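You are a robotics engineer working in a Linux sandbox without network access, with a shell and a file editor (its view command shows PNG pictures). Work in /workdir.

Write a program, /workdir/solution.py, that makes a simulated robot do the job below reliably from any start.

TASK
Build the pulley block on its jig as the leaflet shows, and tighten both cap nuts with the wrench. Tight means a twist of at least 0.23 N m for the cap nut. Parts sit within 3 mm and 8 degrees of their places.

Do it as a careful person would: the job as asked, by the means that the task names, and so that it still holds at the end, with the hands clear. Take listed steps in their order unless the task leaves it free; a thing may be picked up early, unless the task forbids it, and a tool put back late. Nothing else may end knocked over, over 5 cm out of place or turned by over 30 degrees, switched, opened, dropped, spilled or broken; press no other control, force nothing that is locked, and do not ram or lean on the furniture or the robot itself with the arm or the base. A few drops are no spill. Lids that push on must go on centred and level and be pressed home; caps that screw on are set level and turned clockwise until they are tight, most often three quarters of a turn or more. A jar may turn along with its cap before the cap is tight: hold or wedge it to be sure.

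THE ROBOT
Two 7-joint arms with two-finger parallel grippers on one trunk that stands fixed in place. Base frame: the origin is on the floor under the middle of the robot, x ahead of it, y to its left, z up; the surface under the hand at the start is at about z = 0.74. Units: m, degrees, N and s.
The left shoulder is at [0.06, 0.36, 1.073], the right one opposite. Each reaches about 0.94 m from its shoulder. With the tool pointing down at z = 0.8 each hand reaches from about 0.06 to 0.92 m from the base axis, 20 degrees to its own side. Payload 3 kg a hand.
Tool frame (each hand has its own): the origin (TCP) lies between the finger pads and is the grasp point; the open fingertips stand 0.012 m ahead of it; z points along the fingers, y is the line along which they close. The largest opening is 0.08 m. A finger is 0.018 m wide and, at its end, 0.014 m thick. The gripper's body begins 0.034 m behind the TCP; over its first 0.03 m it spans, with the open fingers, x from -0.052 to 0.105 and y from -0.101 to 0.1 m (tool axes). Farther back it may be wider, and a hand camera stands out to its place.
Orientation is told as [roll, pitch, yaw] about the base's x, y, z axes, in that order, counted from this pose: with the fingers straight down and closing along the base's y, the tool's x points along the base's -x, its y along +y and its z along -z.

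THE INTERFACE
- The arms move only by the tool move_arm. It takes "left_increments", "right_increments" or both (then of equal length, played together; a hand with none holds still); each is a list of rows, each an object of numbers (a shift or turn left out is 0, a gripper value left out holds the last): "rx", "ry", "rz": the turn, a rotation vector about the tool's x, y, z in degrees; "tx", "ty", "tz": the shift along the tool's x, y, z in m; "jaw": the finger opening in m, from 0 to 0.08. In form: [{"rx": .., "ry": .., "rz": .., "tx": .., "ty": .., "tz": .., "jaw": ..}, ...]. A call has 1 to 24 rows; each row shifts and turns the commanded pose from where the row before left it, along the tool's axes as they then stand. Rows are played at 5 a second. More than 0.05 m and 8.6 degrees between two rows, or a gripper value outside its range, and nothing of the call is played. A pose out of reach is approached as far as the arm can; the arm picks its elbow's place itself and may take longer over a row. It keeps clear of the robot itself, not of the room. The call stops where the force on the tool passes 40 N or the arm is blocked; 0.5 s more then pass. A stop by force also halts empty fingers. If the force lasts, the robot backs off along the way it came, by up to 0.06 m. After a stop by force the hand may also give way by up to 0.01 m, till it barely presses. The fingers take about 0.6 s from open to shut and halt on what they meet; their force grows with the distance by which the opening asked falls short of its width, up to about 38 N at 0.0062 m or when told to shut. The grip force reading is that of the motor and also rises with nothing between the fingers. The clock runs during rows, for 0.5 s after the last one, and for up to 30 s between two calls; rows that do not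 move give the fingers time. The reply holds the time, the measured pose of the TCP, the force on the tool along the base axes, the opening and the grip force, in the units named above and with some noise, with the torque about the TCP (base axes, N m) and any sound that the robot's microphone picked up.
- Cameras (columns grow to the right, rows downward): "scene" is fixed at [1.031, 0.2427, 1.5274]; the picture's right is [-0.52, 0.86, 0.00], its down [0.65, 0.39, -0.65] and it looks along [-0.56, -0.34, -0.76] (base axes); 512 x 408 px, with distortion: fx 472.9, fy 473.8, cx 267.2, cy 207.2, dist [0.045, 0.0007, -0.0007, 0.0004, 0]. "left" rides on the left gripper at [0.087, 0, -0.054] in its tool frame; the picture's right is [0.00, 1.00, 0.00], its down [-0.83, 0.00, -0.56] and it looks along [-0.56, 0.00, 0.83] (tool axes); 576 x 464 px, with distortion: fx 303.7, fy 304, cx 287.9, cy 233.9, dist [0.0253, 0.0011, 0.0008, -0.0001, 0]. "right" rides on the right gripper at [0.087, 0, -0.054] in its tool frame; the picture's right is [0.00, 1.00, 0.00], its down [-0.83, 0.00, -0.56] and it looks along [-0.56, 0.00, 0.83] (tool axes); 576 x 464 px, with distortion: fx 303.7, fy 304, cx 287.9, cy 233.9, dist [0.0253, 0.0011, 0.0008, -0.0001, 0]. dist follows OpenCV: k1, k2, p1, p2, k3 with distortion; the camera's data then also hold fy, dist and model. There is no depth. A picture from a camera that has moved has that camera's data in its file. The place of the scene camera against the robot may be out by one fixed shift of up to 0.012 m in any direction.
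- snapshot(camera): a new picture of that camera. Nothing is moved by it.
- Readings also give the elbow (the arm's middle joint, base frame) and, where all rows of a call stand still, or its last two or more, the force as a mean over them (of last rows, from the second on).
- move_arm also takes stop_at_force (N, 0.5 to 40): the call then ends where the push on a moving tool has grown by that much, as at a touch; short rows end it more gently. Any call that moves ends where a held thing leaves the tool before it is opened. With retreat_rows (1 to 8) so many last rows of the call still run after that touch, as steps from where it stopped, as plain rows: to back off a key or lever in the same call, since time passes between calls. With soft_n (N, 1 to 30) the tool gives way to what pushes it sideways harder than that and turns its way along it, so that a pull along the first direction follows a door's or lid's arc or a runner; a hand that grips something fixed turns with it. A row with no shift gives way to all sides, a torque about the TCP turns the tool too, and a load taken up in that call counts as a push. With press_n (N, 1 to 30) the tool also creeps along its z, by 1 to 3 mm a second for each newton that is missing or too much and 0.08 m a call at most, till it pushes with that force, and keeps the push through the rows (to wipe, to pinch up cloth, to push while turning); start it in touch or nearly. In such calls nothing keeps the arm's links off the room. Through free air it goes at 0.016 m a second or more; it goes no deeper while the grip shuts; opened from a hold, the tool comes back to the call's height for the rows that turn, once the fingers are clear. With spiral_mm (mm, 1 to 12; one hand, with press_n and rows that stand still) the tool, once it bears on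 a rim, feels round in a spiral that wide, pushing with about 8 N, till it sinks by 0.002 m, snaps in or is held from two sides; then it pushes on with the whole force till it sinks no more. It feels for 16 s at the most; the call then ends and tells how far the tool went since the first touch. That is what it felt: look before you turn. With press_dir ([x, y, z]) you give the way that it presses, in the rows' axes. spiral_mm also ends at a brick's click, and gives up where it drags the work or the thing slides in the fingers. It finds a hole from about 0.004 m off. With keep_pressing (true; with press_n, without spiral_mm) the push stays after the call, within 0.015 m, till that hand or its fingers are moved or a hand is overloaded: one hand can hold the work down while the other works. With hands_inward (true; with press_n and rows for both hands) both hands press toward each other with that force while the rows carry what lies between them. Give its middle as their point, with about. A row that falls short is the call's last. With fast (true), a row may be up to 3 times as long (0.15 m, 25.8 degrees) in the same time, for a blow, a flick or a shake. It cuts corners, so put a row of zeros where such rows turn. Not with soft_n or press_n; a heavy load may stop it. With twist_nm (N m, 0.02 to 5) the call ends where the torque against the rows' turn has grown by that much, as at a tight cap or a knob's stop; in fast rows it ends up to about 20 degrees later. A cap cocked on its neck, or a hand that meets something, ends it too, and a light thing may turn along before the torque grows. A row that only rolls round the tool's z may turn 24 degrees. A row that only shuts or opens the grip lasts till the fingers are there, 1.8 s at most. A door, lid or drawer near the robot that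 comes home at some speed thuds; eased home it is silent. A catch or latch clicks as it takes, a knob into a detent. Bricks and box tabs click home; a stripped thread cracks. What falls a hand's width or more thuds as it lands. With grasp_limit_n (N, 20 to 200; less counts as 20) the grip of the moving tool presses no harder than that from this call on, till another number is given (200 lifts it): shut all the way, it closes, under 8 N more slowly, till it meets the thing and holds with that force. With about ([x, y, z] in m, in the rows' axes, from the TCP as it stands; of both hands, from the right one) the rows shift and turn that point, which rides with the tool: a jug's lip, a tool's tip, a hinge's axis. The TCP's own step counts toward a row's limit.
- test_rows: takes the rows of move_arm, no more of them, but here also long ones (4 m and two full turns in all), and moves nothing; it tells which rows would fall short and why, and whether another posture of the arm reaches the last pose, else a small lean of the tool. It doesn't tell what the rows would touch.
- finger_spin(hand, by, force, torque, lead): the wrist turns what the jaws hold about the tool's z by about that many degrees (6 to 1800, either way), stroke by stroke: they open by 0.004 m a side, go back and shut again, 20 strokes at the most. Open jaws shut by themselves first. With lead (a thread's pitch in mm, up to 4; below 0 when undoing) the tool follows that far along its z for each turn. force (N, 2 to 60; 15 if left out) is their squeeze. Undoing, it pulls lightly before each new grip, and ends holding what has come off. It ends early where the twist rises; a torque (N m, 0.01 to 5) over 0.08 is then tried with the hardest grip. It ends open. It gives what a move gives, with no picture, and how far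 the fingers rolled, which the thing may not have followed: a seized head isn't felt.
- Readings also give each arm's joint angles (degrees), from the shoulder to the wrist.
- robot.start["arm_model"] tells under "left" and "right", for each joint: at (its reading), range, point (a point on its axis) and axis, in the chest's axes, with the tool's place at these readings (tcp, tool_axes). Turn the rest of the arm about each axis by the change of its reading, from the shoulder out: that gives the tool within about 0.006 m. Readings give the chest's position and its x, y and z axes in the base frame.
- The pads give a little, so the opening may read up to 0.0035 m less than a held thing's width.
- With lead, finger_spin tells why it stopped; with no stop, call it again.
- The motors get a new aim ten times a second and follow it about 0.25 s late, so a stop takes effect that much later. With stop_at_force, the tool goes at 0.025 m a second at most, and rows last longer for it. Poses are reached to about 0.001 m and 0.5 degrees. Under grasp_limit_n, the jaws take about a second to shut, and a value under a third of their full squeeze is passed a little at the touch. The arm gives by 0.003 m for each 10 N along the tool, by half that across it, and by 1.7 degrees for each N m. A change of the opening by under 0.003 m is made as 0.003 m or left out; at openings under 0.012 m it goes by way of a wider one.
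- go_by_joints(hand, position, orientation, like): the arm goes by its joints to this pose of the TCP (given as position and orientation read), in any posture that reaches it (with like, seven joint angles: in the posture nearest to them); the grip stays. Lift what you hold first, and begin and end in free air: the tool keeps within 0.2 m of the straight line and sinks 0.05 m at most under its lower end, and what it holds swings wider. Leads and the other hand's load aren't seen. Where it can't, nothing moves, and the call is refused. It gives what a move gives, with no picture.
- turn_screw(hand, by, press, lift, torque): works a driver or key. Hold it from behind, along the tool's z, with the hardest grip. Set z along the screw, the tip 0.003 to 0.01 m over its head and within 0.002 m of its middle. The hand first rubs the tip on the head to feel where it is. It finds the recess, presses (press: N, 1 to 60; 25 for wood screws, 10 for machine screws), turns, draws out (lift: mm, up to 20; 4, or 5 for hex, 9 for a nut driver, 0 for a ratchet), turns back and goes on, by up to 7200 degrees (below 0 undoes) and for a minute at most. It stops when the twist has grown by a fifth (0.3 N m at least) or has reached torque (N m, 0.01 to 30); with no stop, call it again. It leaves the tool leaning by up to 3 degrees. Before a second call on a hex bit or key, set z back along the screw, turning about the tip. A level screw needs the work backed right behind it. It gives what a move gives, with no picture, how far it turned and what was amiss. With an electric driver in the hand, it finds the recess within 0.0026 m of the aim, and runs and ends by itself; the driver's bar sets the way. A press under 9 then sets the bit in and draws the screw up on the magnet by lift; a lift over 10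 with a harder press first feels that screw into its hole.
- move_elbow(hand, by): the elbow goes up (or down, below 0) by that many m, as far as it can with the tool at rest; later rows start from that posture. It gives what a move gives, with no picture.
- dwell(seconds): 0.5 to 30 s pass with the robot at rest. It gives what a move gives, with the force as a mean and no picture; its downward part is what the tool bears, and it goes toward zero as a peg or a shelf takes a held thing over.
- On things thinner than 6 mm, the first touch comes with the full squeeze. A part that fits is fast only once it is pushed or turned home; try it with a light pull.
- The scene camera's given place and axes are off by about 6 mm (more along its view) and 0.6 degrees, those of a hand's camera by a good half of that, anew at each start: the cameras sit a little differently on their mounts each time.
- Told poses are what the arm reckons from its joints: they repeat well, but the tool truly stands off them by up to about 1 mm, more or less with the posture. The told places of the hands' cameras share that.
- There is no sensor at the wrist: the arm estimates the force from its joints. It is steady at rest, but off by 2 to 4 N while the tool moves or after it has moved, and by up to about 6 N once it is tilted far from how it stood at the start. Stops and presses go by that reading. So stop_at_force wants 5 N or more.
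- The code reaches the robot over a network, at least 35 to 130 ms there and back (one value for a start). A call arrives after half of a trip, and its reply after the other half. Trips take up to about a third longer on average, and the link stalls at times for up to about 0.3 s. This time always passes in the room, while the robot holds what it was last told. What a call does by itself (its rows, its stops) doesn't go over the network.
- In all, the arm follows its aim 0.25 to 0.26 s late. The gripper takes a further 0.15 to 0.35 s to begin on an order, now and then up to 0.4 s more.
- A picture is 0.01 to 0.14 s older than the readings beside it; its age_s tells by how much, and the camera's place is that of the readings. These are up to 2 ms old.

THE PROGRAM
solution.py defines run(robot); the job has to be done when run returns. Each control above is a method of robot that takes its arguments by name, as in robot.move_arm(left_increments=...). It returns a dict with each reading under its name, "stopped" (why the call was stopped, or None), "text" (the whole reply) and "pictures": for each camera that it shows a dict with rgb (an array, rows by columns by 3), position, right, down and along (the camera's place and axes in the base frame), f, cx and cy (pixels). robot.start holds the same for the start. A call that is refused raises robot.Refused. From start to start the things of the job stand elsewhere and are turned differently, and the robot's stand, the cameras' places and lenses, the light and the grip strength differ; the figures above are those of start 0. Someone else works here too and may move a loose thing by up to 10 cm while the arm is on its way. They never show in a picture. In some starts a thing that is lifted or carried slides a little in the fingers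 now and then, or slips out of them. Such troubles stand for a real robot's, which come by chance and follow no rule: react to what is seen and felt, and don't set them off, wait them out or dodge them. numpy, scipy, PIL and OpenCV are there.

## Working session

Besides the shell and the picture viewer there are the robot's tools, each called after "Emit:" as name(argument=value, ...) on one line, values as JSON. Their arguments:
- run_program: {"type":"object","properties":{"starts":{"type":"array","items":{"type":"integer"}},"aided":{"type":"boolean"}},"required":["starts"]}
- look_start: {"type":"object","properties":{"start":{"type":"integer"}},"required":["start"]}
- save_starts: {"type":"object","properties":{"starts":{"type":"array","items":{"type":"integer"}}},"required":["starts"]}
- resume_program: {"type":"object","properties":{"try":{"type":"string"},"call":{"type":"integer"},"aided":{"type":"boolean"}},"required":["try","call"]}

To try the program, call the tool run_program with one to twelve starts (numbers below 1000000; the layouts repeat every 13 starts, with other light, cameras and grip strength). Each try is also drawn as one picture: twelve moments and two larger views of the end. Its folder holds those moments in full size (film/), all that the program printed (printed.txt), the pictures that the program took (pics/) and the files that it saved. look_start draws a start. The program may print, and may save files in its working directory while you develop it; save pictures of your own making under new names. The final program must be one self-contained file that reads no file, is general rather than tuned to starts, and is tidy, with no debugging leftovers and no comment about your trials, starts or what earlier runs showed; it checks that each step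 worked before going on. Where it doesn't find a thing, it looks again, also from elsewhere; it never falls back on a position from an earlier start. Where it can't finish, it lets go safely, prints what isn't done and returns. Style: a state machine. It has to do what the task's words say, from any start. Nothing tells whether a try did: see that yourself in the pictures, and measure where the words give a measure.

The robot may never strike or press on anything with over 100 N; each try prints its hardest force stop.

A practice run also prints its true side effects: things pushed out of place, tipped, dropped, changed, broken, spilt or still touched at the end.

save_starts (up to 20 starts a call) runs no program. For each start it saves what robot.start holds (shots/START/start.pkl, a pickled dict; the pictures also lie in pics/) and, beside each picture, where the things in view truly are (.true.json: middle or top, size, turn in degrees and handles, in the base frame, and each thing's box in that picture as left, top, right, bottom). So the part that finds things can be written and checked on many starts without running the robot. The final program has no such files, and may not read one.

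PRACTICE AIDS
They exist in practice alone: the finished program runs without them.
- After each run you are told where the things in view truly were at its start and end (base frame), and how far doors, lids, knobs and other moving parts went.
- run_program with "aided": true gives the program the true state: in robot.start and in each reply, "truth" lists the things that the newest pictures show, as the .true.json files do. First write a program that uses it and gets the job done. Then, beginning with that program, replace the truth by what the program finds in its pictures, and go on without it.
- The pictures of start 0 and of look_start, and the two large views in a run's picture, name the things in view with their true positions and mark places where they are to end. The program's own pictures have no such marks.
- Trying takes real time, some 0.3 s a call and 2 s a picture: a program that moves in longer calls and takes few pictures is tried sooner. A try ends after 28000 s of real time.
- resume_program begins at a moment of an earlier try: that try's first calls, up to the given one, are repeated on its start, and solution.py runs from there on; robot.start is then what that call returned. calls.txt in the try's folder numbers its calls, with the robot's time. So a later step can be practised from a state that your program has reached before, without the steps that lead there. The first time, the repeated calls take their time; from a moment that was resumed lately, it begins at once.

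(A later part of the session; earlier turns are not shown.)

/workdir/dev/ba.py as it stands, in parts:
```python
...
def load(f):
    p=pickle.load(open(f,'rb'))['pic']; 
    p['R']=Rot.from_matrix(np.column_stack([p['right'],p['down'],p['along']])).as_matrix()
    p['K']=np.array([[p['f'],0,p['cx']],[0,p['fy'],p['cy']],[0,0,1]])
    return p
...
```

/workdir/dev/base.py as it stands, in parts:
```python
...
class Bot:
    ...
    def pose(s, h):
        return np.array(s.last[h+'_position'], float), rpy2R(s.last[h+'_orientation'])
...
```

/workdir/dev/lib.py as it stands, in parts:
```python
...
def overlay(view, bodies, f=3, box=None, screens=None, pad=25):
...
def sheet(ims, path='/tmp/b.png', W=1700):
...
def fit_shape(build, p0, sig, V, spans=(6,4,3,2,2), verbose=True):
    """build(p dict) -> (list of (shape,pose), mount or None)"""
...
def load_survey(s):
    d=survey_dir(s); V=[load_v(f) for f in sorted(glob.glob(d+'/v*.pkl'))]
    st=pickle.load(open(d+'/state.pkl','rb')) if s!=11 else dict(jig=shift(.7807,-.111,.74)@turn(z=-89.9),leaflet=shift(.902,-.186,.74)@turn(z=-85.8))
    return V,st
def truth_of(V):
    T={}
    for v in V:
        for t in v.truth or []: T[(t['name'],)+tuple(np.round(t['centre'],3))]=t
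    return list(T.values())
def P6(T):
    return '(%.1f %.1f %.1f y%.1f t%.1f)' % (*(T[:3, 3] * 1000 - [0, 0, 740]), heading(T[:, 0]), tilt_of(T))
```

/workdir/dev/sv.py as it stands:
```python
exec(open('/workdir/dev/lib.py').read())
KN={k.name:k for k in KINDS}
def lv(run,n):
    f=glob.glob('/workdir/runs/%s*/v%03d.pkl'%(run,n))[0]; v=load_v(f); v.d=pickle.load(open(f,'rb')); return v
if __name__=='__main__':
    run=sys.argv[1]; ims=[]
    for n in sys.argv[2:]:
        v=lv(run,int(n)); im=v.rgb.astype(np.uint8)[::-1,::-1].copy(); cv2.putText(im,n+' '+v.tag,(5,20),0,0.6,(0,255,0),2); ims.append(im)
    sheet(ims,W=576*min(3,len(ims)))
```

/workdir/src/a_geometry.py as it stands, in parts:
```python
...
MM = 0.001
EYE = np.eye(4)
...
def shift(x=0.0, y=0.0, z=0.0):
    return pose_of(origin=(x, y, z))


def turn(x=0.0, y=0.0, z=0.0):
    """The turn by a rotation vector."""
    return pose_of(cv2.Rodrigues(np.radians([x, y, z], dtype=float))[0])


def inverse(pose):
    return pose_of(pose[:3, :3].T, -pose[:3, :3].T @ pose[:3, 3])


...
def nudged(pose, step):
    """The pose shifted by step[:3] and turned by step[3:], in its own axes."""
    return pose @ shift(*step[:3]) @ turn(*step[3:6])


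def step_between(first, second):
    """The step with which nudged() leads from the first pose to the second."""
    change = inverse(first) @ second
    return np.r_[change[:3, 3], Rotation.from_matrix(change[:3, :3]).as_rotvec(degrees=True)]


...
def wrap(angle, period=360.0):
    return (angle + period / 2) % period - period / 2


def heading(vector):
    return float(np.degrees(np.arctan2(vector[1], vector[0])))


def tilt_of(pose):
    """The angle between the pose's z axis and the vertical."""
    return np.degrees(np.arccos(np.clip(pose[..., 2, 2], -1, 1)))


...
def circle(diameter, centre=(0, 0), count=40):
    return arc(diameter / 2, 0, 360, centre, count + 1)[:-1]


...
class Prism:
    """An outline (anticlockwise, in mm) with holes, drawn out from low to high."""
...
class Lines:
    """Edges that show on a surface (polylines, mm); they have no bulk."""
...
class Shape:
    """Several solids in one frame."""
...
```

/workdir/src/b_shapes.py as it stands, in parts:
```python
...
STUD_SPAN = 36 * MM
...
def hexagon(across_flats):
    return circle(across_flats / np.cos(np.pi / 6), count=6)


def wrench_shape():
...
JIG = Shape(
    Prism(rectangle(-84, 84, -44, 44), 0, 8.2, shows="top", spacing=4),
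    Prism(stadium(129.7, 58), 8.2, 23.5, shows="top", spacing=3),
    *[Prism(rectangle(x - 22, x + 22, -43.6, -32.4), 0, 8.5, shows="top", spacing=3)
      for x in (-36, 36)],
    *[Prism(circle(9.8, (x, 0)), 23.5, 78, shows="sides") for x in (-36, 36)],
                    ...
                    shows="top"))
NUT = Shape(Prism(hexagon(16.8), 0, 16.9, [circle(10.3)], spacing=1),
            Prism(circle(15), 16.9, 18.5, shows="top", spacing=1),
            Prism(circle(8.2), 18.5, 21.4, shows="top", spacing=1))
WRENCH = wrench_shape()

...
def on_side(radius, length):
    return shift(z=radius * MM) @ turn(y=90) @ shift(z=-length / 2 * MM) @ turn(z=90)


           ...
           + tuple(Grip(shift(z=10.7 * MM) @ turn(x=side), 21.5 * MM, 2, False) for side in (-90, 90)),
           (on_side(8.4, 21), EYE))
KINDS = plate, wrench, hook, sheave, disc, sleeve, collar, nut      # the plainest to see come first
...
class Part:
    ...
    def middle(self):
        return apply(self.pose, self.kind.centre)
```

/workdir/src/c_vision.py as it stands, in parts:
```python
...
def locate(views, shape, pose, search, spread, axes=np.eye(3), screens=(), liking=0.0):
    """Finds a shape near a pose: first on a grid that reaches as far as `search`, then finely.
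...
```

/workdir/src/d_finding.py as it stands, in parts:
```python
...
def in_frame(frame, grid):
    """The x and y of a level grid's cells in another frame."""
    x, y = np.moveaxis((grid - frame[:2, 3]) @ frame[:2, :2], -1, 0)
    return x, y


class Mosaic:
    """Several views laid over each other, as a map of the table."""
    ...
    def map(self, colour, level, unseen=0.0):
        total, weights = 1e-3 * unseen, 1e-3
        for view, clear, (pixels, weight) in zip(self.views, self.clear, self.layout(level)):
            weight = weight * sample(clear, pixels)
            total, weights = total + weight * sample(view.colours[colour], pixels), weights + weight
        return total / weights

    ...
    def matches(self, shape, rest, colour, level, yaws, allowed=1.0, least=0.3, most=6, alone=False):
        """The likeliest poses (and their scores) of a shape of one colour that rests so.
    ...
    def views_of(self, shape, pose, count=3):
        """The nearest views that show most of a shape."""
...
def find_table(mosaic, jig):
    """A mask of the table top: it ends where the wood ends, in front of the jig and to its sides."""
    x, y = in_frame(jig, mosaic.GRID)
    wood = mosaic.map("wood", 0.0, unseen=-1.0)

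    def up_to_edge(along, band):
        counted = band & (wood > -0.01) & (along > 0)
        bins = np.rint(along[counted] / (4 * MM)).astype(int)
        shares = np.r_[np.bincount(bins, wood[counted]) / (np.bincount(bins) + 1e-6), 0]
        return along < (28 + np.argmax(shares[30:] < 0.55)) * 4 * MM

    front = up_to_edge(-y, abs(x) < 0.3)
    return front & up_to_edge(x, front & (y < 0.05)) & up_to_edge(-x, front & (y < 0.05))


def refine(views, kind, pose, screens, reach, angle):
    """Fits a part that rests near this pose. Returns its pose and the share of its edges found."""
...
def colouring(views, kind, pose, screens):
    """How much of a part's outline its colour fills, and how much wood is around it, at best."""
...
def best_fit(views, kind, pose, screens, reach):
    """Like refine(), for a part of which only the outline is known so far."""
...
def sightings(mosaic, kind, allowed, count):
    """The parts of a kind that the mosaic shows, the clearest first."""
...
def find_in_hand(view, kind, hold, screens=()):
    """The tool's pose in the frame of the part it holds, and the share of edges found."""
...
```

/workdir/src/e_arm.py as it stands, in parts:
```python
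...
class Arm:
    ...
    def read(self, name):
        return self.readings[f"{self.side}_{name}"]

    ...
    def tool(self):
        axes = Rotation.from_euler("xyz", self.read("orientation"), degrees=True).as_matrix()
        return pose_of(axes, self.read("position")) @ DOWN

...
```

```bash
cd /workdir && python - <<'E'
import re
s=open('src/b_shapes.py').read()
old=s[s.index('NUT = Shape('):s.index('WRENCH = wrench_shape()')]
new='''NUT = Shape(Prism(hexagon(17), 0, 16.2, [circle(10.3)], spacing=1),
            Prism(circle(16.4), 16.2, 18, shows="top", spacing=1),
            Prism(circle(10.6), 18, 21.4, shows="top", spacing=1))
'''
open('/tmp/oldnut.txt','w').write(old)
s=s.replace(old,new).replace('(on_side(8.4, 21), EYE))','(on_side(8.5, 21), EYE))')
open('src/b_shapes.py','w').write(s)
E
cat > /tmp/n.py <<'E'
exec(open('/workdir/dev/lib.py').read())
for s in map(int,sys.argv[1:]):
    V,st=load_survey(s); S=[v for v in V if v.tag=='survey']; T=truth_of(V); t0=time.time()
    b=pickle.load(open('/tmp/bench%d.pkl'%s,'rb')); KN={k.name:k for k in KINDS}
    m=Mosaic(S,[(JIG,b['jig'])]+[(KN[n].shape,p) for n,p in b['parts'] if n!='cap nut'])
    lx,ly=in_frame(b['leaflet'],m.GRID); ok=b['top']&(ly<0)&(np.hypot(m.GRID[...,0]-.06,abs(m.GRID[...,1])-.36)<.97)
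    bulky = np.uint8(m.map("wood", 8 * MM, unseen=1.0) < 0.5)
    ok = ok & (cv2.dilate(cv2.erode(bulky, np.ones((17, 17))), np.ones((21, 21))) == 0)
    o=[]
    for p in sightings(m,nut,ok,2):
        d,t=min([(np.linalg.norm(p.middle[:2]-t['centre'][:2]),t) for t in T if 'nut' in t['name']]+[(9,None)],key=lambda e:e[0])
        sh=refine(m.views_of(NUT,p.pose),nut,p.pose,m.screens,0,0)[1]
        o.append('d%.0f t%.0f/%d y%.0f sh%.2f'%(d*1e3,tilt_of(p.pose),t['tilt'],wrap(heading(p.pose[:,2])-t['yaw']),sh))
    print(s,o,flush=True)
E
(python /tmp/n.py 0 1 2 3 4 5 6 > /tmp/o1 2>&1 &) ; python /tmp/n.py 7 8 9 10 11 12 > /tmp/o2 2>&1; sleep 15; cat /tmp/o1 /tmp/o2
```

```text
0 ['d0 t90/90 y-1 sh0.60', 'd0 t90/90 y1 sh0.52', 'd3 t0/90 y-31 sh0.35', 'd2 t0/90 y-40 sh0.33', 'd165 t90/90 y-55 sh0.46', 'd324 t90/90 y113 sh0.35']
1 ['d0 t90/90 y0 sh0.56', 'd0 t90/90 y-2 sh0.41', 'd4 t0/90 y75 sh0.35', 'd3 t0/90 y104 sh0.29', 'd408 t90/90 y-91 sh0.47']
2 ['d1 t90/90 y3 sh0.46', 'd0 t90/90 y-1 sh0.40', 'd2 t0/90 y87 sh0.31', 'd2 t0/90 y145 sh0.28']
3 ['d2 t90/90 y0 sh0.66', 'd3 t0/90 y47 sh0.43', 'd28 t0/90 y81 sh0.51']
4 ['d0 t90/90 y2 sh0.52', 'd2 t0/90 y98 sh0.44', 'd3 t0/90 y33 sh0.39']
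5 ['d2 t90/90 y-0 sh0.63', 'd1 t90/90 y0 sh0.58', 'd2 t0/90 y-172 sh0.36', 'd3 t0/90 y-90 sh0.37', 'd296 t90/90 y-20 sh0.48']
7 ['d1 t90/90 y1 sh0.48', 'd3 t0/90 y-59 sh0.28', 'd4 t0/90 y-91 sh0.31', 'd3 t90/90 y-169 sh0.37', 'd383 t90/90 y-29 sh0.44', 'd380 t0/90 y-29 sh0.38', 'd384 t0/90 y147 sh0.37']
8 ['d1 t90/90 y2 sh0.55', 'd1 t90/90 y1 sh0.61', 'd2 t0/90 y179 sh0.36', 'd4 t0/90 y172 sh0.36']
9 ['d1 t90/90 y-1 sh0.62', 'd1 t90/90 y1 sh0.56', 'd2 t0/90 y-13 sh0.44', 'd2 t0/90 y-0 sh0.36', 'd374 t90/90 y80 sh0.50', 'd359 t0/90 y74 sh0.45', 'd371 t0/90 y-107 sh0.46']
10 ['d1 t90/90 y1 sh0.57', 'd1 t90/90 y-0 sh0.60', 'd4 t0/90 y-67 sh0.37', 'd2 t0/90 y104 sh0.42']
11 ['d633 t90/90 y-115 sh0.49']
12 ['d0 t90/90 y-1 sh0.51', 'd2 t0/90 y-118 sh0.38', 'd3 t0/90 y-73 sh0.31', 'd208 t90/90 y-68 sh0.51', 'd322 t0/90 y9 sh0.28']
```

```bash
cd /workdir && cat /tmp/o1 | tail -1; python - <<'E'
import pickle,numpy as np
for s in range(13):
    b=pickle.load(open('/tmp/bench%d.pkl'%s,'rb')); print(s,len(b['parts']),[(np.round(p[:2,3],3).tolist()) for n,p in b['parts'] if n=='cap nut'])
E
sed '1a NUT.solids=Shape(Prism(hexagon(16.8), 0, 16.9, [circle(10.3)], spacing=1),Prism(circle(15), 16.9, 18.5, shows="top", spacing=1),Prism(circle(8.2), 18.5, 21.4, shows="top", spacing=1)).solids' /tmp/n.py > /tmp/n_old.py; (python /tmp/n_old.py 3 4 6 > /tmp/o1 2>&1 &) ; python /tmp/n_old.py 7 11 12 > /tmp/o2 2>&1; sleep 5; cat /tmp/o1 /tmp/o2
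```

```text
6 ['d1 t90/90 y-1 sh0.61', 'd1 t90/90 y0 sh0.60', 'd3 t0/90 y74 sh0.42', 'd1 t0/90 y123 sh0.40', 'd265 t90/90 y-111 sh0.51']
0 11 [[0.841, -0.04], [0.498, 0.101]]
1 11 [[0.552, 0.102], [0.583, 0.044]]
2 11 [[0.54, 0.18], [0.359, -0.02]]
3 11 [[0.742, 0.023], [0.858, 0.02]]
4 11 [[0.641, 0.136], [0.744, 0.165]]
5 11 [[0.674, -0.018], [0.607, 0.026]]
6 11 [[0.604, -0.029], [0.615, 0.137]]
7 11 [[0.551, -0.036], [0.265, 0.145]]
8 11 [[0.615, -0.071], [0.779, 0.045]]
9 11 [[0.33, -0.132], [0.592, 0.026]]
10 11 [[0.899, 0.119], [0.844, 0.216]]
11 11 [[0.832, 0.163], [0.768, 0.396]]
12 11 [[0.531, 0.215], [0.736, 0.18]]
3 ['d2 t90/90 y0 sh0.68', 'd3 t0/90 y140 sh0.43', 'd31 t90/90 y-91 sh0.51', 'd28 t0/90 y-153 sh0.50']
4 ['d0 t90/90 y1 sh0.69', 'd2 t0/90 y42 sh0.43', 'd3 t0/90 y12 sh0.42', 'd5 t90/90 y-179 sh0.53', 'd378 t0/90 y94 sh0.46']
7 ['d0 t90/90 y-0 sh0.47', 'd3 t0/90 y68 sh0.29', 'd4 t0/90 y-119 sh0.30', 'd4 t90/90 y-164 sh0.38', 'd383 t90/90 y-31 sh0.44', 'd380 t0/90 y89 sh0.41', 'd383 t0/90 y158 sh0.37']
11 ['d633 t90/90 y-113 sh0.47', 'd637 t0/90 y112 sh0.41']
12 ['d4 t90/90 y-179 sh0.49', 'd2 t0/90 y-46 sh0.42', 'd3 t0/90 y105 sh0.30', 'd208 t90/90 y-68 sh0.51']
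```

```bash
cd /workdir && ls runs/013_start11 runs/014_start11 | head -50 | tr '\n' ' '; mkdir -p /tmp/oldbench; cp /tmp/bench*.pkl /tmp/oldbench; (python /tmp/t.py 0 1 2 3 4 5 6 > /tmp/o1 2>&1 &) ; python /tmp/t.py 7 8 9 10 11 12 > /tmp/o2 2>&1; sleep 25; cat /tmp/o1 /tmp/o2
```

```text
runs/013_start11: calls.txt film.png log.txt printed.txt solution.py v000.pkl v001.pkl v002.pkl v003.pkl v004.pkl v005.pkl v006.pkl v007.pkl v008.pkl v009.pkl v010.pkl v011.pkl v012.pkl v013.pkl v014.pkl v015.pkl  runs/014_start11: calls.txt film.png printed.txt solution.py 7 11 28s ['cap nut d1 t90 y1', 'cap nut d3 t0 y-59']
8 11 29s ['cap nut d1 t90 y2', 'cap nut d1 t90 y1']
9 11 25s ['cap nut d1 t90 y-1', 'cap nut d1 t90 y1']
10 11 26s ['cap nut d1 t90 y1', 'cap nut d1 t90 y-0']
11 9 26s ['wrench d758 t1 y3', 'cap nut d305 t90 y126', 'cap nut d293 t0 y-37']
12 11 27s ['cap nut d0 t90 y-1', 'cap nut d2 t0 y-118']
```

```bash
cd /workdir && sleep 45; cat /tmp/o1; cp /tmp/oldbench/bench11.pkl /tmp/; ls runs/01[23]_start*/ | grep -c pkl; cat runs/014_start11/printed.txt | head
```

```text
0 11 30s ['cap nut d0 t90 y-1', 'cap nut d0 t90 y1']
1 11 29s ['cap nut d0 t90 y0', 'cap nut d0 t90 y-2']
2 10 25s ['cap nut d1 t90 y3', 'cap nut d0 t90 y-1']
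3 11 29s ['cap nut d2 t90 y0', 'cap nut d28 t0 y81']
[1.0, 1.0, 0.76, 0.47, 0.47, 0.47, 0.48, 0.37, 0.12, 0.1]
4 11 29s ['cap nut d0 t90 y1', 'cap nut d0 t90 y2']
5 9 25s ['cap nut d2 t90 y-0', 'cap nut d1 t90 y0']
6 11 26s ['cap nut d1 t90 y-1', 'cap nut d1 t90 y0']
232
{'stopped': None, 'text': "time_s: 84.3\nleft_position: [0.689, 0.0654, 0.9196]\nleft_orientation: [19.3, 18.7, 137.1]\nleft_wrist_force: [-16.7, 31.7, -0.9]\nleft_ft_torque: [-1.77, -1.07, -1.48]\nleft_width: 0.0802\nleft_grasp_force: 0.0\nleft_joint angles: [70.8, 58.5, -69.2, 95.4, 84.9, 77.4, 113.4]\nleft_elbow: [0.2262, 0.1158, 1.2131]\nright_position: [0.7257, -0.0365, 0.9147]\nright_orientation: [4.0, -7.1, 43.2]\nright_wrist_force: [19.7, -30.7, -0.8]\nright_ft_torque: [1.8, 1.41, 0.54]\nright_width: 0.0802\nright_grasp_force: 0.0\nright_joint angles: [-12.6, 55.5, 52.9, 81.2, -41.8, 58.9, 1.5]\nright_elbow: [0.3562, -0.3589, 1.211]\nright hand out of reach, approached as far as the arm can: row 2 (row 2: the arm would meet the other arm; short by 0.008 m and 2.0 degrees)\nright joints allow a turn about the tool's z of: [0.0, -220.0]\nchest position: [-0.0, -0.0001, 1.0729]\nchest axes: [[1.0, 0.0, 0.0], [0.0, 1.0, 0.0], [0.0, 0.0, 1.0]]", 'time_s': 84.3, 'left_position': [0.689, 0.0654, 0.9196], 'left_orientation': [19.3, 18.7, 137.1], 'left_wrist_force': [-16.7, 31.7, -0.9], 'left_ft_torque': [-1.77, -1.07, -1.48], 'left_width': 0.0802, 'left_grasp_force': 0.0, 'left_joint angles': [70.8, 58.5, -69.2, 95.4, 84.9, 77.4, 113.4], 'left_elbow': [0.2262, 0.1158, 1.2131], 'right_position': [0.7257, -0.0365, 0.9147], 'right_orientation': [4.0, -7.1, 43.2], 'right_wrist_force': [19.7, -30.7, -0.8], 'right_ft_torque': [1.8, 1.41, 0.54], 'right_width': 0.0802, 'right_grasp_force': 0.0, 'right_joint angles':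 [-12.6, 55.5, 52.9, 81.2, -41.8, 58.9, 1.5], 'right_elbow': [0.3562, -0.3589, 1.211], 'right hand out of reach, approached as far as the arm can': 'row 2 (row 2: the arm would meet the other arm; short by 0.008 m and 2.0 degrees)', "right joints allow a turn about the tool's z of": [0.0, -220.0], 'chest position': [-0.0, -0.0001, 1.0729], 'chest axes': [[1.0, 0.0, 0.0], [0.0, 1.0, 0.0], [0.0, 0.0, 1.0]]}
```

```bash
cd /workdir && python - <<'E'
import pickle,numpy as np
for s in (2,5):
    a=pickle.load(open('/tmp/bench%d.pkl'%s,'rb')); b=pickle.load(open('/tmp/oldbench/bench%d.pkl'%s,'rb'))
    print([(n,np.round(p[:3,3],3).tolist()) for n,p in b['parts'] if not any(np.linalg.norm(p[:2,3]-q[:2,3])<0.012 for m,q in a['parts'])])
E
ls -l /tmp/oldbench src | head -30
```

```text
[('hook', [0.306, 0.055, 0.74])]
[('cheek plate', [0.331, 0.073, 0.745]), ('hook', [0.333, -0.042, 0.74])]
/tmp/oldbench:
total 42744
-rw-r--r-- 1 agent agent 3366347 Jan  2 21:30 bench0.pkl
-rw-r--r-- 1 agent agent 3366347 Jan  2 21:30 bench1.pkl
-rw-r--r-- 1 agent agent 3366347 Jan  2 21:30 bench10.pkl
-rw-r--r-- 1 agent agent 3366313 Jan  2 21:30 bench11.pkl
-rw-r--r-- 1 agent agent 3366347 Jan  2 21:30 bench12.pkl
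-rw-r--r-- 1 agent agent 3366347 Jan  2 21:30 bench2.pkl
-rw-r--r-- 1 agent agent 3366347 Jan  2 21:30 bench3.pkl
-rw-r--r-- 1 agent agent 3366347 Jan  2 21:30 bench4.pkl
-rw-r--r-- 1 agent agent 3366347 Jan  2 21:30 bench5.pkl
-rw-r--r-- 1 agent agent 3366347 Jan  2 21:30 bench6.pkl
-rw-r--r-- 1 agent agent 3366347 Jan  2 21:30 bench7.pkl
-rw-r--r-- 1 agent agent 3366347 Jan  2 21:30 bench8.pkl
-rw-r--r-- 1 agent agent 3366347 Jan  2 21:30 bench9.pkl

src:
total 104
-rw-r--r-- 1 agent agent 10194 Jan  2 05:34 a_geometry.py
-rw-r--r-- 1 agent agent  8500 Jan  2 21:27 b_shapes.py
-rw-r--r-- 1 agent agent 11229 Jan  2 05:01 c_vision.py
-rw-r--r-- 1 agent agent 15527 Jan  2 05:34 d_finding.py
-rw-r--r-- 1 agent agent 10867 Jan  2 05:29 e_arm.py
-rw-r--r-- 1 agent agent  4642 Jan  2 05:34 f_bench.py
-rw-r--r-- 1 agent agent  6363 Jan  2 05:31 g_plan.py
-rw-r--r-- 1 agent agent 20527 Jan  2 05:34 h_job.py
```

```bash
cd /workdir && cat > /tmp/d.py <<'E'
exec(open('/workdir/dev/lib.py').read())
ims=[]
for s in map(int,sys.argv[1:]):
    V,st=load_survey(s); S=[v for v in V if v.tag=='survey']
    jig=st['jig']; m=Mosaic(S,[(JIG,jig)]); top=find_table(m,jig)
    w=m.map('wood',0.0,-1.0)
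    im=np.dstack([np.clip(w,0,1)*255,top*120+m.map('red',.008)*135,(w<-0.01)*200]).astype(np.uint8)
    ims.append(im[::-1])
    for kind in (plate,hook):
        for rest in kind.rests:
            rest = shift(*-Part(kind, rest).middle[:2]) @ rest
            yaws = np.arange(0, 360 if kind.period == 360 else 180, min(np.degrees(6 * MM / kind.reach), 30))
            for seed,score in m.matches(kind.shape,rest,kind.colour,kind.level,yaws,top,most=2,alone=True):
                views=m.views_of(kind.shape,seed); pose,share=best_fit(views,kind,seed,m.screens,9*MM)
                print(s,kind.name,P6(pose),'%.2f %.2f'%(score,share),colouring(views,kind,pose,m.screens),len(views))
sheet(ims)
E
python /tmp/d.py 2 5
```

```text
2 cheek plate (340.2 134.7 9.3 y-0.1 t0.6) 0.95 0.90 [0.9887 0.9832] 2
5 cheek plate (334.7 75.2 3.8 y1.6 t5.5) 0.63 0.41 [0.9492 0.9845] 3
5 hook (344.7 -125.2 0.0 y85.5 t0.0) 0.35 0.19 [0.3677 0.8632] 2
5 hook (386.6 -108.7 13.0 y171.2 t180.0) 0.34 0.16 [0.3547 0.9404] 2
```

View /tmp/b.png

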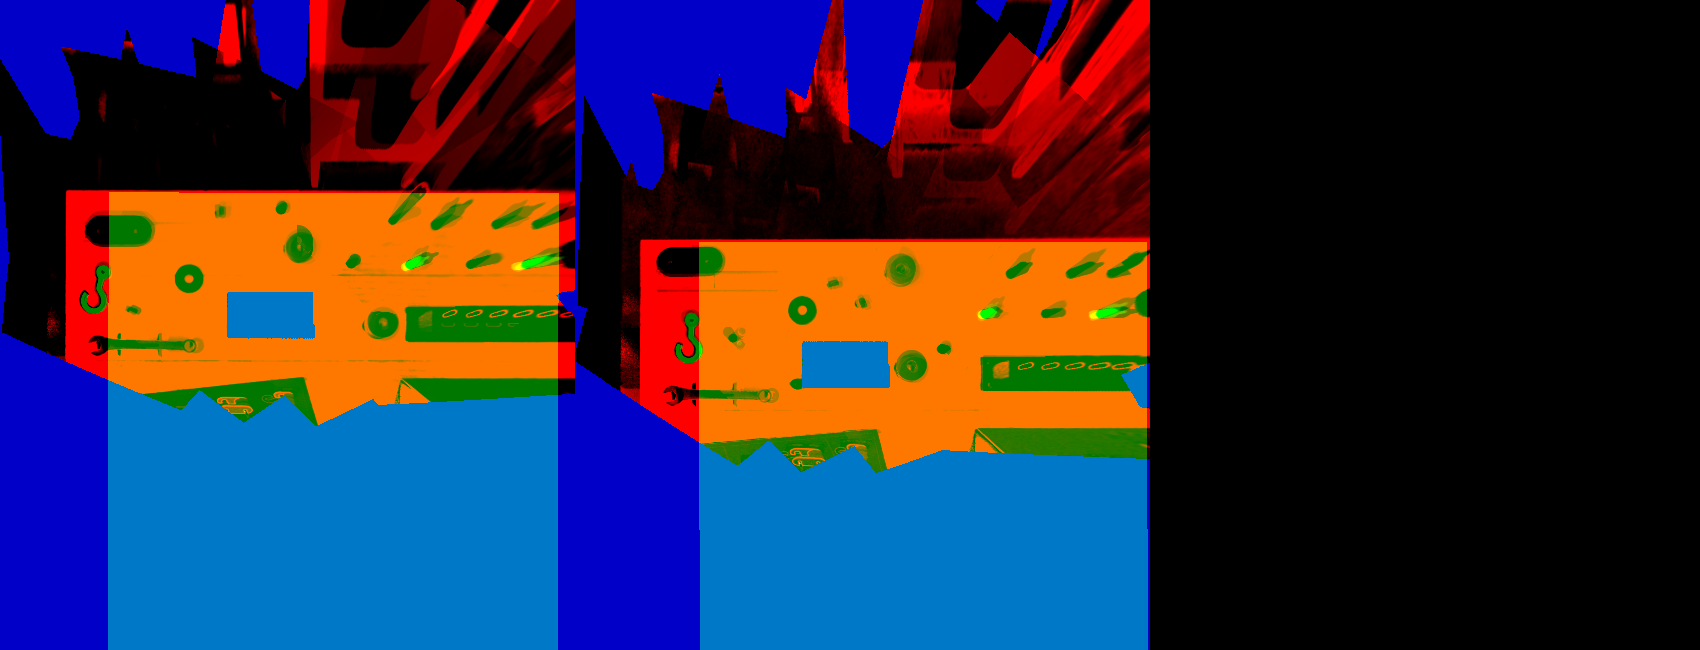

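```bash
cd /workdir && python - <<'E'
s=open('src/d_finding.py').read()
old=s[s.index("        shares = np.r_[np.bincount(bins"):s.index("    front = up_to_edge(-y")]
new='''        shares = np.r_[np.bincount(bins, wood[counted]) / (np.bincount(bins) + 1e-6), np.zeros(45)]
        ahead = np.lib.stride_tricks.sliding_window_view(shares[30:], 14).max(1)
        return along < (28 + np.argmax(ahead < 0.55)) * 4 * MM

'''
s=s.replace(old,new); open('src/d_finding.py','w').write(s)
E
cat > /tmp/d.py <<'E'
exec(open('/workdir/dev/lib.py').read())
ims=[]
for s in map(int,sys.argv[1:]):
    V,st=load_survey(s); S=[v for v in V if v.tag=='survey']
    jig=st['jig']; m=Mosaic(S,[(JIG,jig)]); top=find_table(m,jig)
    w=m.map('wood',0.0,-1.0)
    im=np.dstack([np.clip(w,0,1)*255,top*120,(w<-0.01)*200]).astype(np.uint8)
    ims.append(cv2.resize(im[::-1],None,fx=.7,fy=.7))
sheet(ims)
E
python /tmp/d.py 0 1 2 3 4 5 6 7 8 9 10 12
```

```text
(no output)
```

View /tmp/b.png

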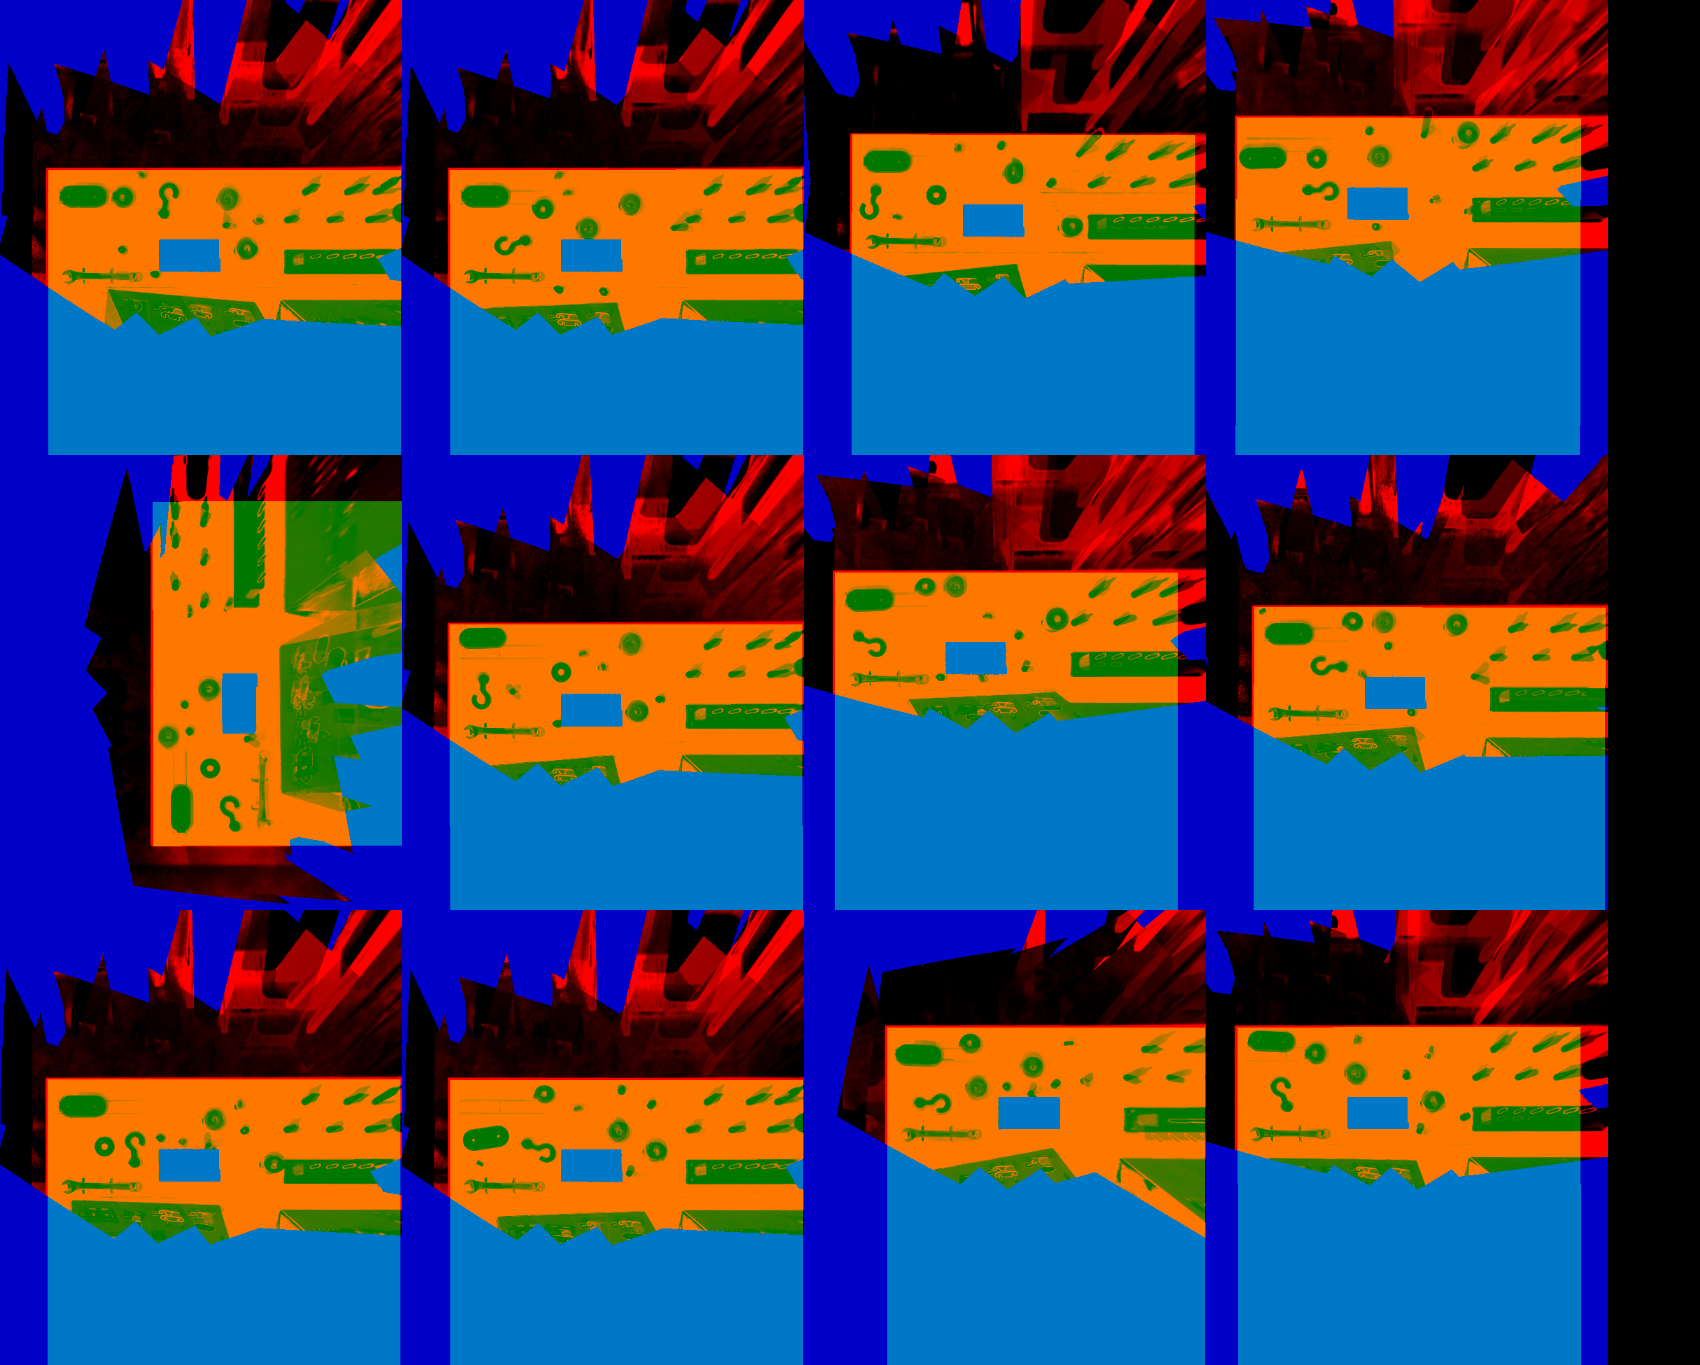

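```bash
cd /workdir && cat > /tmp/a.py <<'E'
exec(open('/workdir/dev/sv.py').read().split("if __name__")[0])
ims=[]
def D6(a, b): return step_between(a, b) * [1e3, 1e3, 1e3, 1, 1, 1]
for run,n in (('017',0),('017',1),('017',2),('017',5),('015',139),('015',141)):
    v=lv(run,n); d=v.d; hold,sh=find_in_hand(v,wrench,d['hold']); W=v.tool@inverse(hold); N=d['mounted'][-1][1]
    W,sh=locate([v], WRENCH, W, 0, [MM, MM, MM, 2, 3, 1], v.tool[:3, :3])
    seat=d['jig']@shift(STUD_SPAN,0,64.5*MM); N=shift(*seat[:3,3])@turn(z=heading(N[:,0]))
    N2,s=locate([v],NUT,N,[1.5*MM,1.5*MM,0,0,0,6],[MM,MM,0.2*MM,0,0,3],screens=[(WRENCH,W)]); print(run,n,P6(W),P6(N2),'%.2f %.2f'%(sh,s),D6(N,N2).round(2), (inverse(W)@N2)[:3,3]*1e3)
    ims.append(overlay(v,[(WRENCH,W),(NUT,N2)],f=2,box=(150,0,430,270),screens=[]))
sheet(ims,W=1700)
E
python /tmp/a.py
```

```text
017 0 (603.7 -129.8 97.3 y-157.9 t0.0) (603.7 -130.2 64.6 y-159.1 t0.0) 0.51 0.60 [ 0.27 -0.18  0.06  0.    0.   -1.4 ] [  0.2044   0.341  -32.7461]
017 1 (604.3 -129.7 87.9 y-157.8 t1.0) (603.9 -130.2 64.6 y-159.9 t0.0) 0.61 0.65 [ 0.12 -0.16  0.08  0.    0.   -2.27] [  0.769    0.5793 -23.2873]
017 2 (603.9 -130.0 83.6 y-157.8 t1.8) (603.8 -130.2 64.6 y-158.7 t0.0) 0.61 0.60 [ 0.14 -0.15  0.06  0.    0.   -1.05] [  0.6873   0.3894 -19.0653]
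017 5 (604.2 -130.2 73.2 y-157.6 t0.3) (604.0 -130.4 64.9 y-156.7 t0.0) 0.56 0.56 [0.1  0.11 0.44 0.   0.   1.01] [ 0.3213  0.1602 -8.2461]
015 139 (604.2 -130.3 97.1 y-157.9 t0.1) (603.9 -130.3 64.5 y-158.8 t0.0) 0.50 0.60 [ 0.17 -0.03 -0.01  0.    0.   -1.13] [  0.2301  -0.1952 -32.6054]
015 141 (603.7 -131.1 96.3 y-157.8 t0.1) (603.9 -130.6 64.5 y-158.8 t0.0) 0.62 0.37 [ 0.29  0.23  0.02  0.    0.   -1.15] [ -0.3456  -0.4525 -31.7356]
```

View /tmp/b.png

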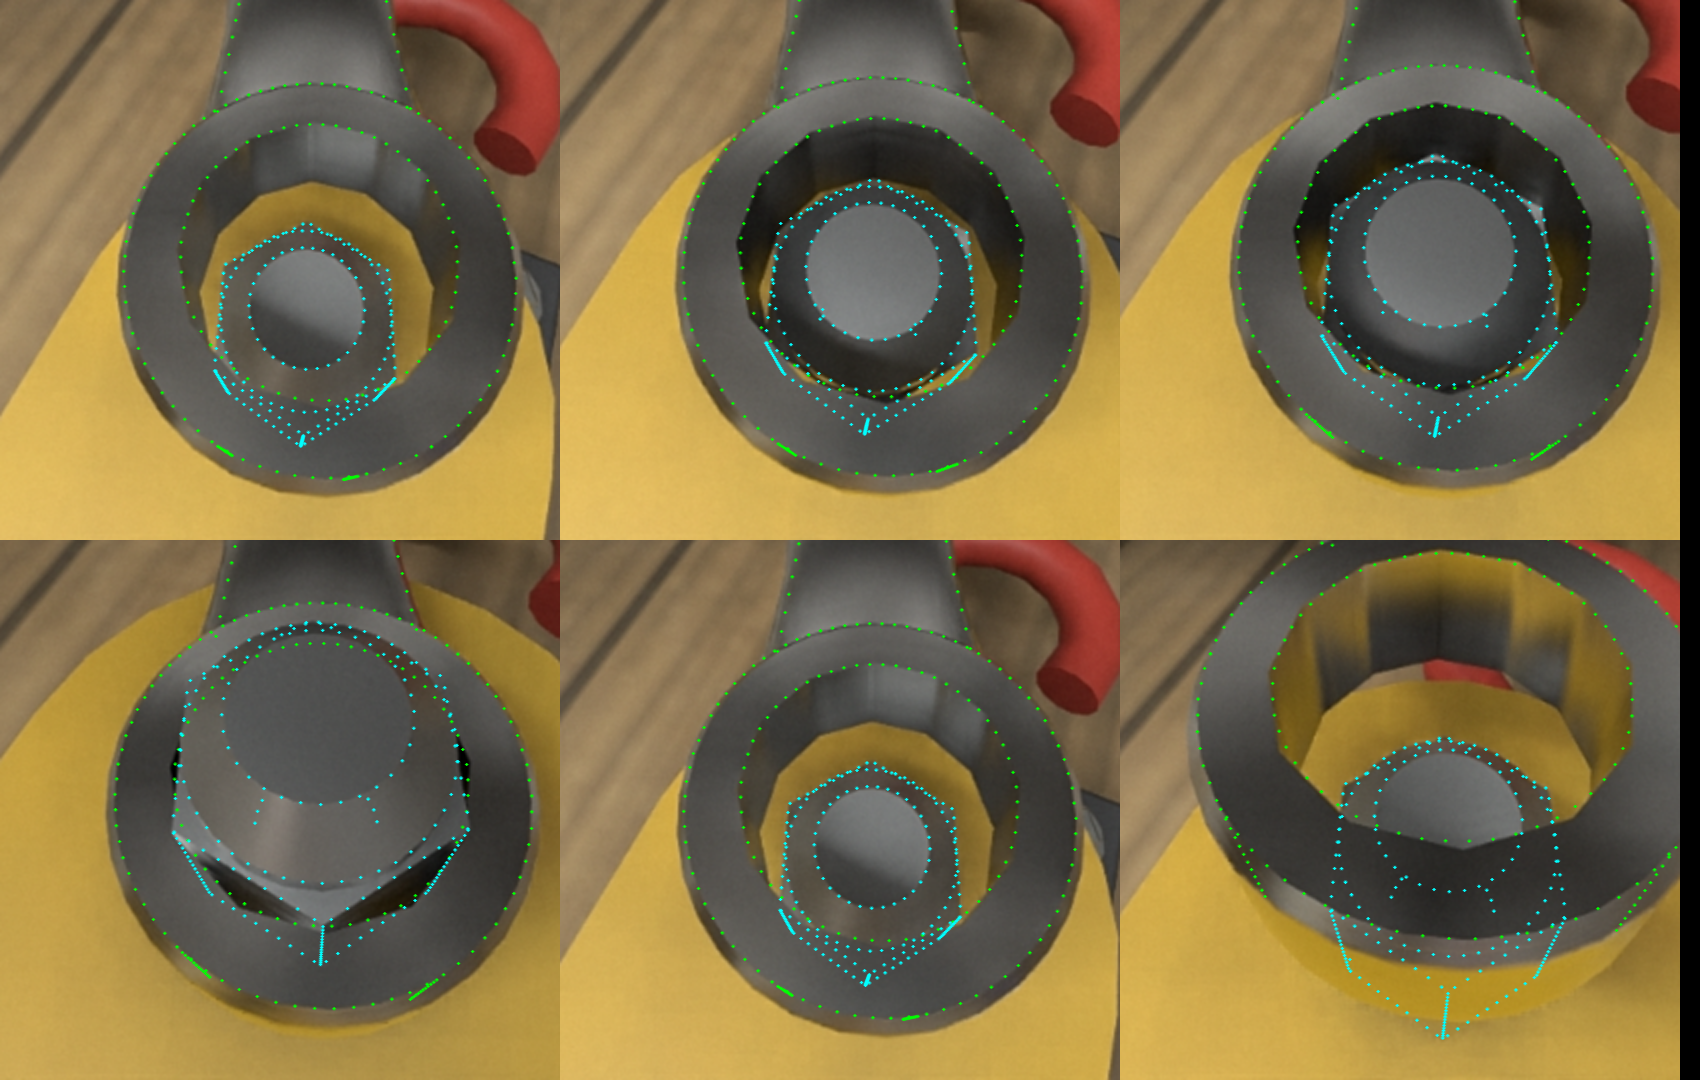

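```bash
cd /workdir && cat > /tmp/a.py <<'E'
exec(open('/workdir/dev/sv.py').read().split("if __name__")[0])
V=[];W0=[]
for run,n in (('017',0),('017',1),('015',138),('015',139),('015',141)):
    v=lv(run,n); d=v.d; hold,sh=find_in_hand(v,wrench,d['hold']); V.append(v); W0.append(v.tool@inverse(hold)); print([(t['yaw'],t['tilt']) for t in v.truth if 'wrench' in t['name']], P6(W0[-1]))
def shp(p):
    along = np.array([12, 25, 40, 60, 110, 140, 165]); half=np.array([p['w12'],p['w25'],p['w40'],p['w60'],15.6,18.3,23.1])/2
    handle = np.vstack([np.c_[along, -half], np.c_[along, half][::-1]])
    return Shape(Prism(circle(p['D']),p['lo'],6,[circle(p['d'],count=12)],shows='top',spacing=1),
        Prism(circle(p['d'],count=12)*1.0,p['lo'],p['lo']+.01,shows='top',spacing=1) if 0 else Lines(np.c_[np.vstack([circle(p['d'],count=12)]*2)[:13],np.full(13,p['lo'])]),
        Prism(handle,-2.6,p['ht'],shows='top'))
def build(p):
    s=shp(p); return [(s,lambda v:nudged(W0[V.index(v)],[p['%s%d'%(a,V.index(v))]*(MM if a in 'xyz' else 1) for a in 'xyzrpw']))],None
p0=dict(D=26.2,d=19.2,lo=-6,w12=16.5,w25=14.1,w40=14.3,w60=14.75,ht=2.4)
for i in range(len(V)):
    for a in 'xyzrpw': p0['%s%d'%(a,i)]=0
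sig={'*':1.0,'D':0.05,'ht':0.3}
p=fit_shape(build,p0,sig,V,spans=(8,6,4,3,2,2))
b=build(p)[0][0]
for v in V: print(P6(b[1](v)))
sheet([overlay(v,[(b[0],b[1](v))],f=1.5,box=(130,0,470,464)) for v in V])
E
python /tmp/a.py
```

```text
[(-157.0, 2)] (603.7 -129.8 97.3 y-157.9 t0.2)
[(-156.0, 2)] (604.3 -129.8 87.9 y-157.8 t0.5)
[(-180.0, 2)] (478.2 -190.8 26.3 y178.9 t0.2)
[(-157.0, 2)] (604.2 -130.3 97.1 y-157.9 t0.2)
[(-156.0, 0)] (603.7 -131.1 96.2 y-157.8 t0.0)
{'D': 26.19, 'd': 19.35, 'lo': -5.07, 'w12': 16.16, 'w25': 14.15, 'w40': 14.16, 'w60': 14.41, 'ht': 2.55, 'x0': -0.04, 'y0': -0.13, 'z0': -0.19, 'r0': -1.65, 'p0': 0.04, 'w0': 0.04, 'x1': -0.06, 'y1': -0.08, 'z1': -0.1, 'r1': -1.29, 'p1': 0.25, 'w1': 0.04, 'x2': -0.03, 'y2': -0.14, 'z2': -0.24, 'r2': -1.65, 'p2': 0.05, 'w2': -0.04, 'x3': -0.04, 'y3': -0.14, 'z3': -0.18, 'r3': -1.64, 'p3': 0.08, 'w3': 0.05, 'x4': 0.01, 'y4': 0.0, 'z4': -0.03, 'r4': -0.05, 'p4': -0.03, 'w4': 0.04} share 0.65 rms 0.23
(603.7 -129.7 97.1 y-157.8 t1.5)
(604.3 -129.7 87.8 y-157.8 t1.4)
(478.2 -190.7 26.0 y178.9 t1.7)
(604.1 -130.2 96.9 y-157.8 t1.4)
(603.7 -131.1 96.2 y-157.7 t0.1)
```

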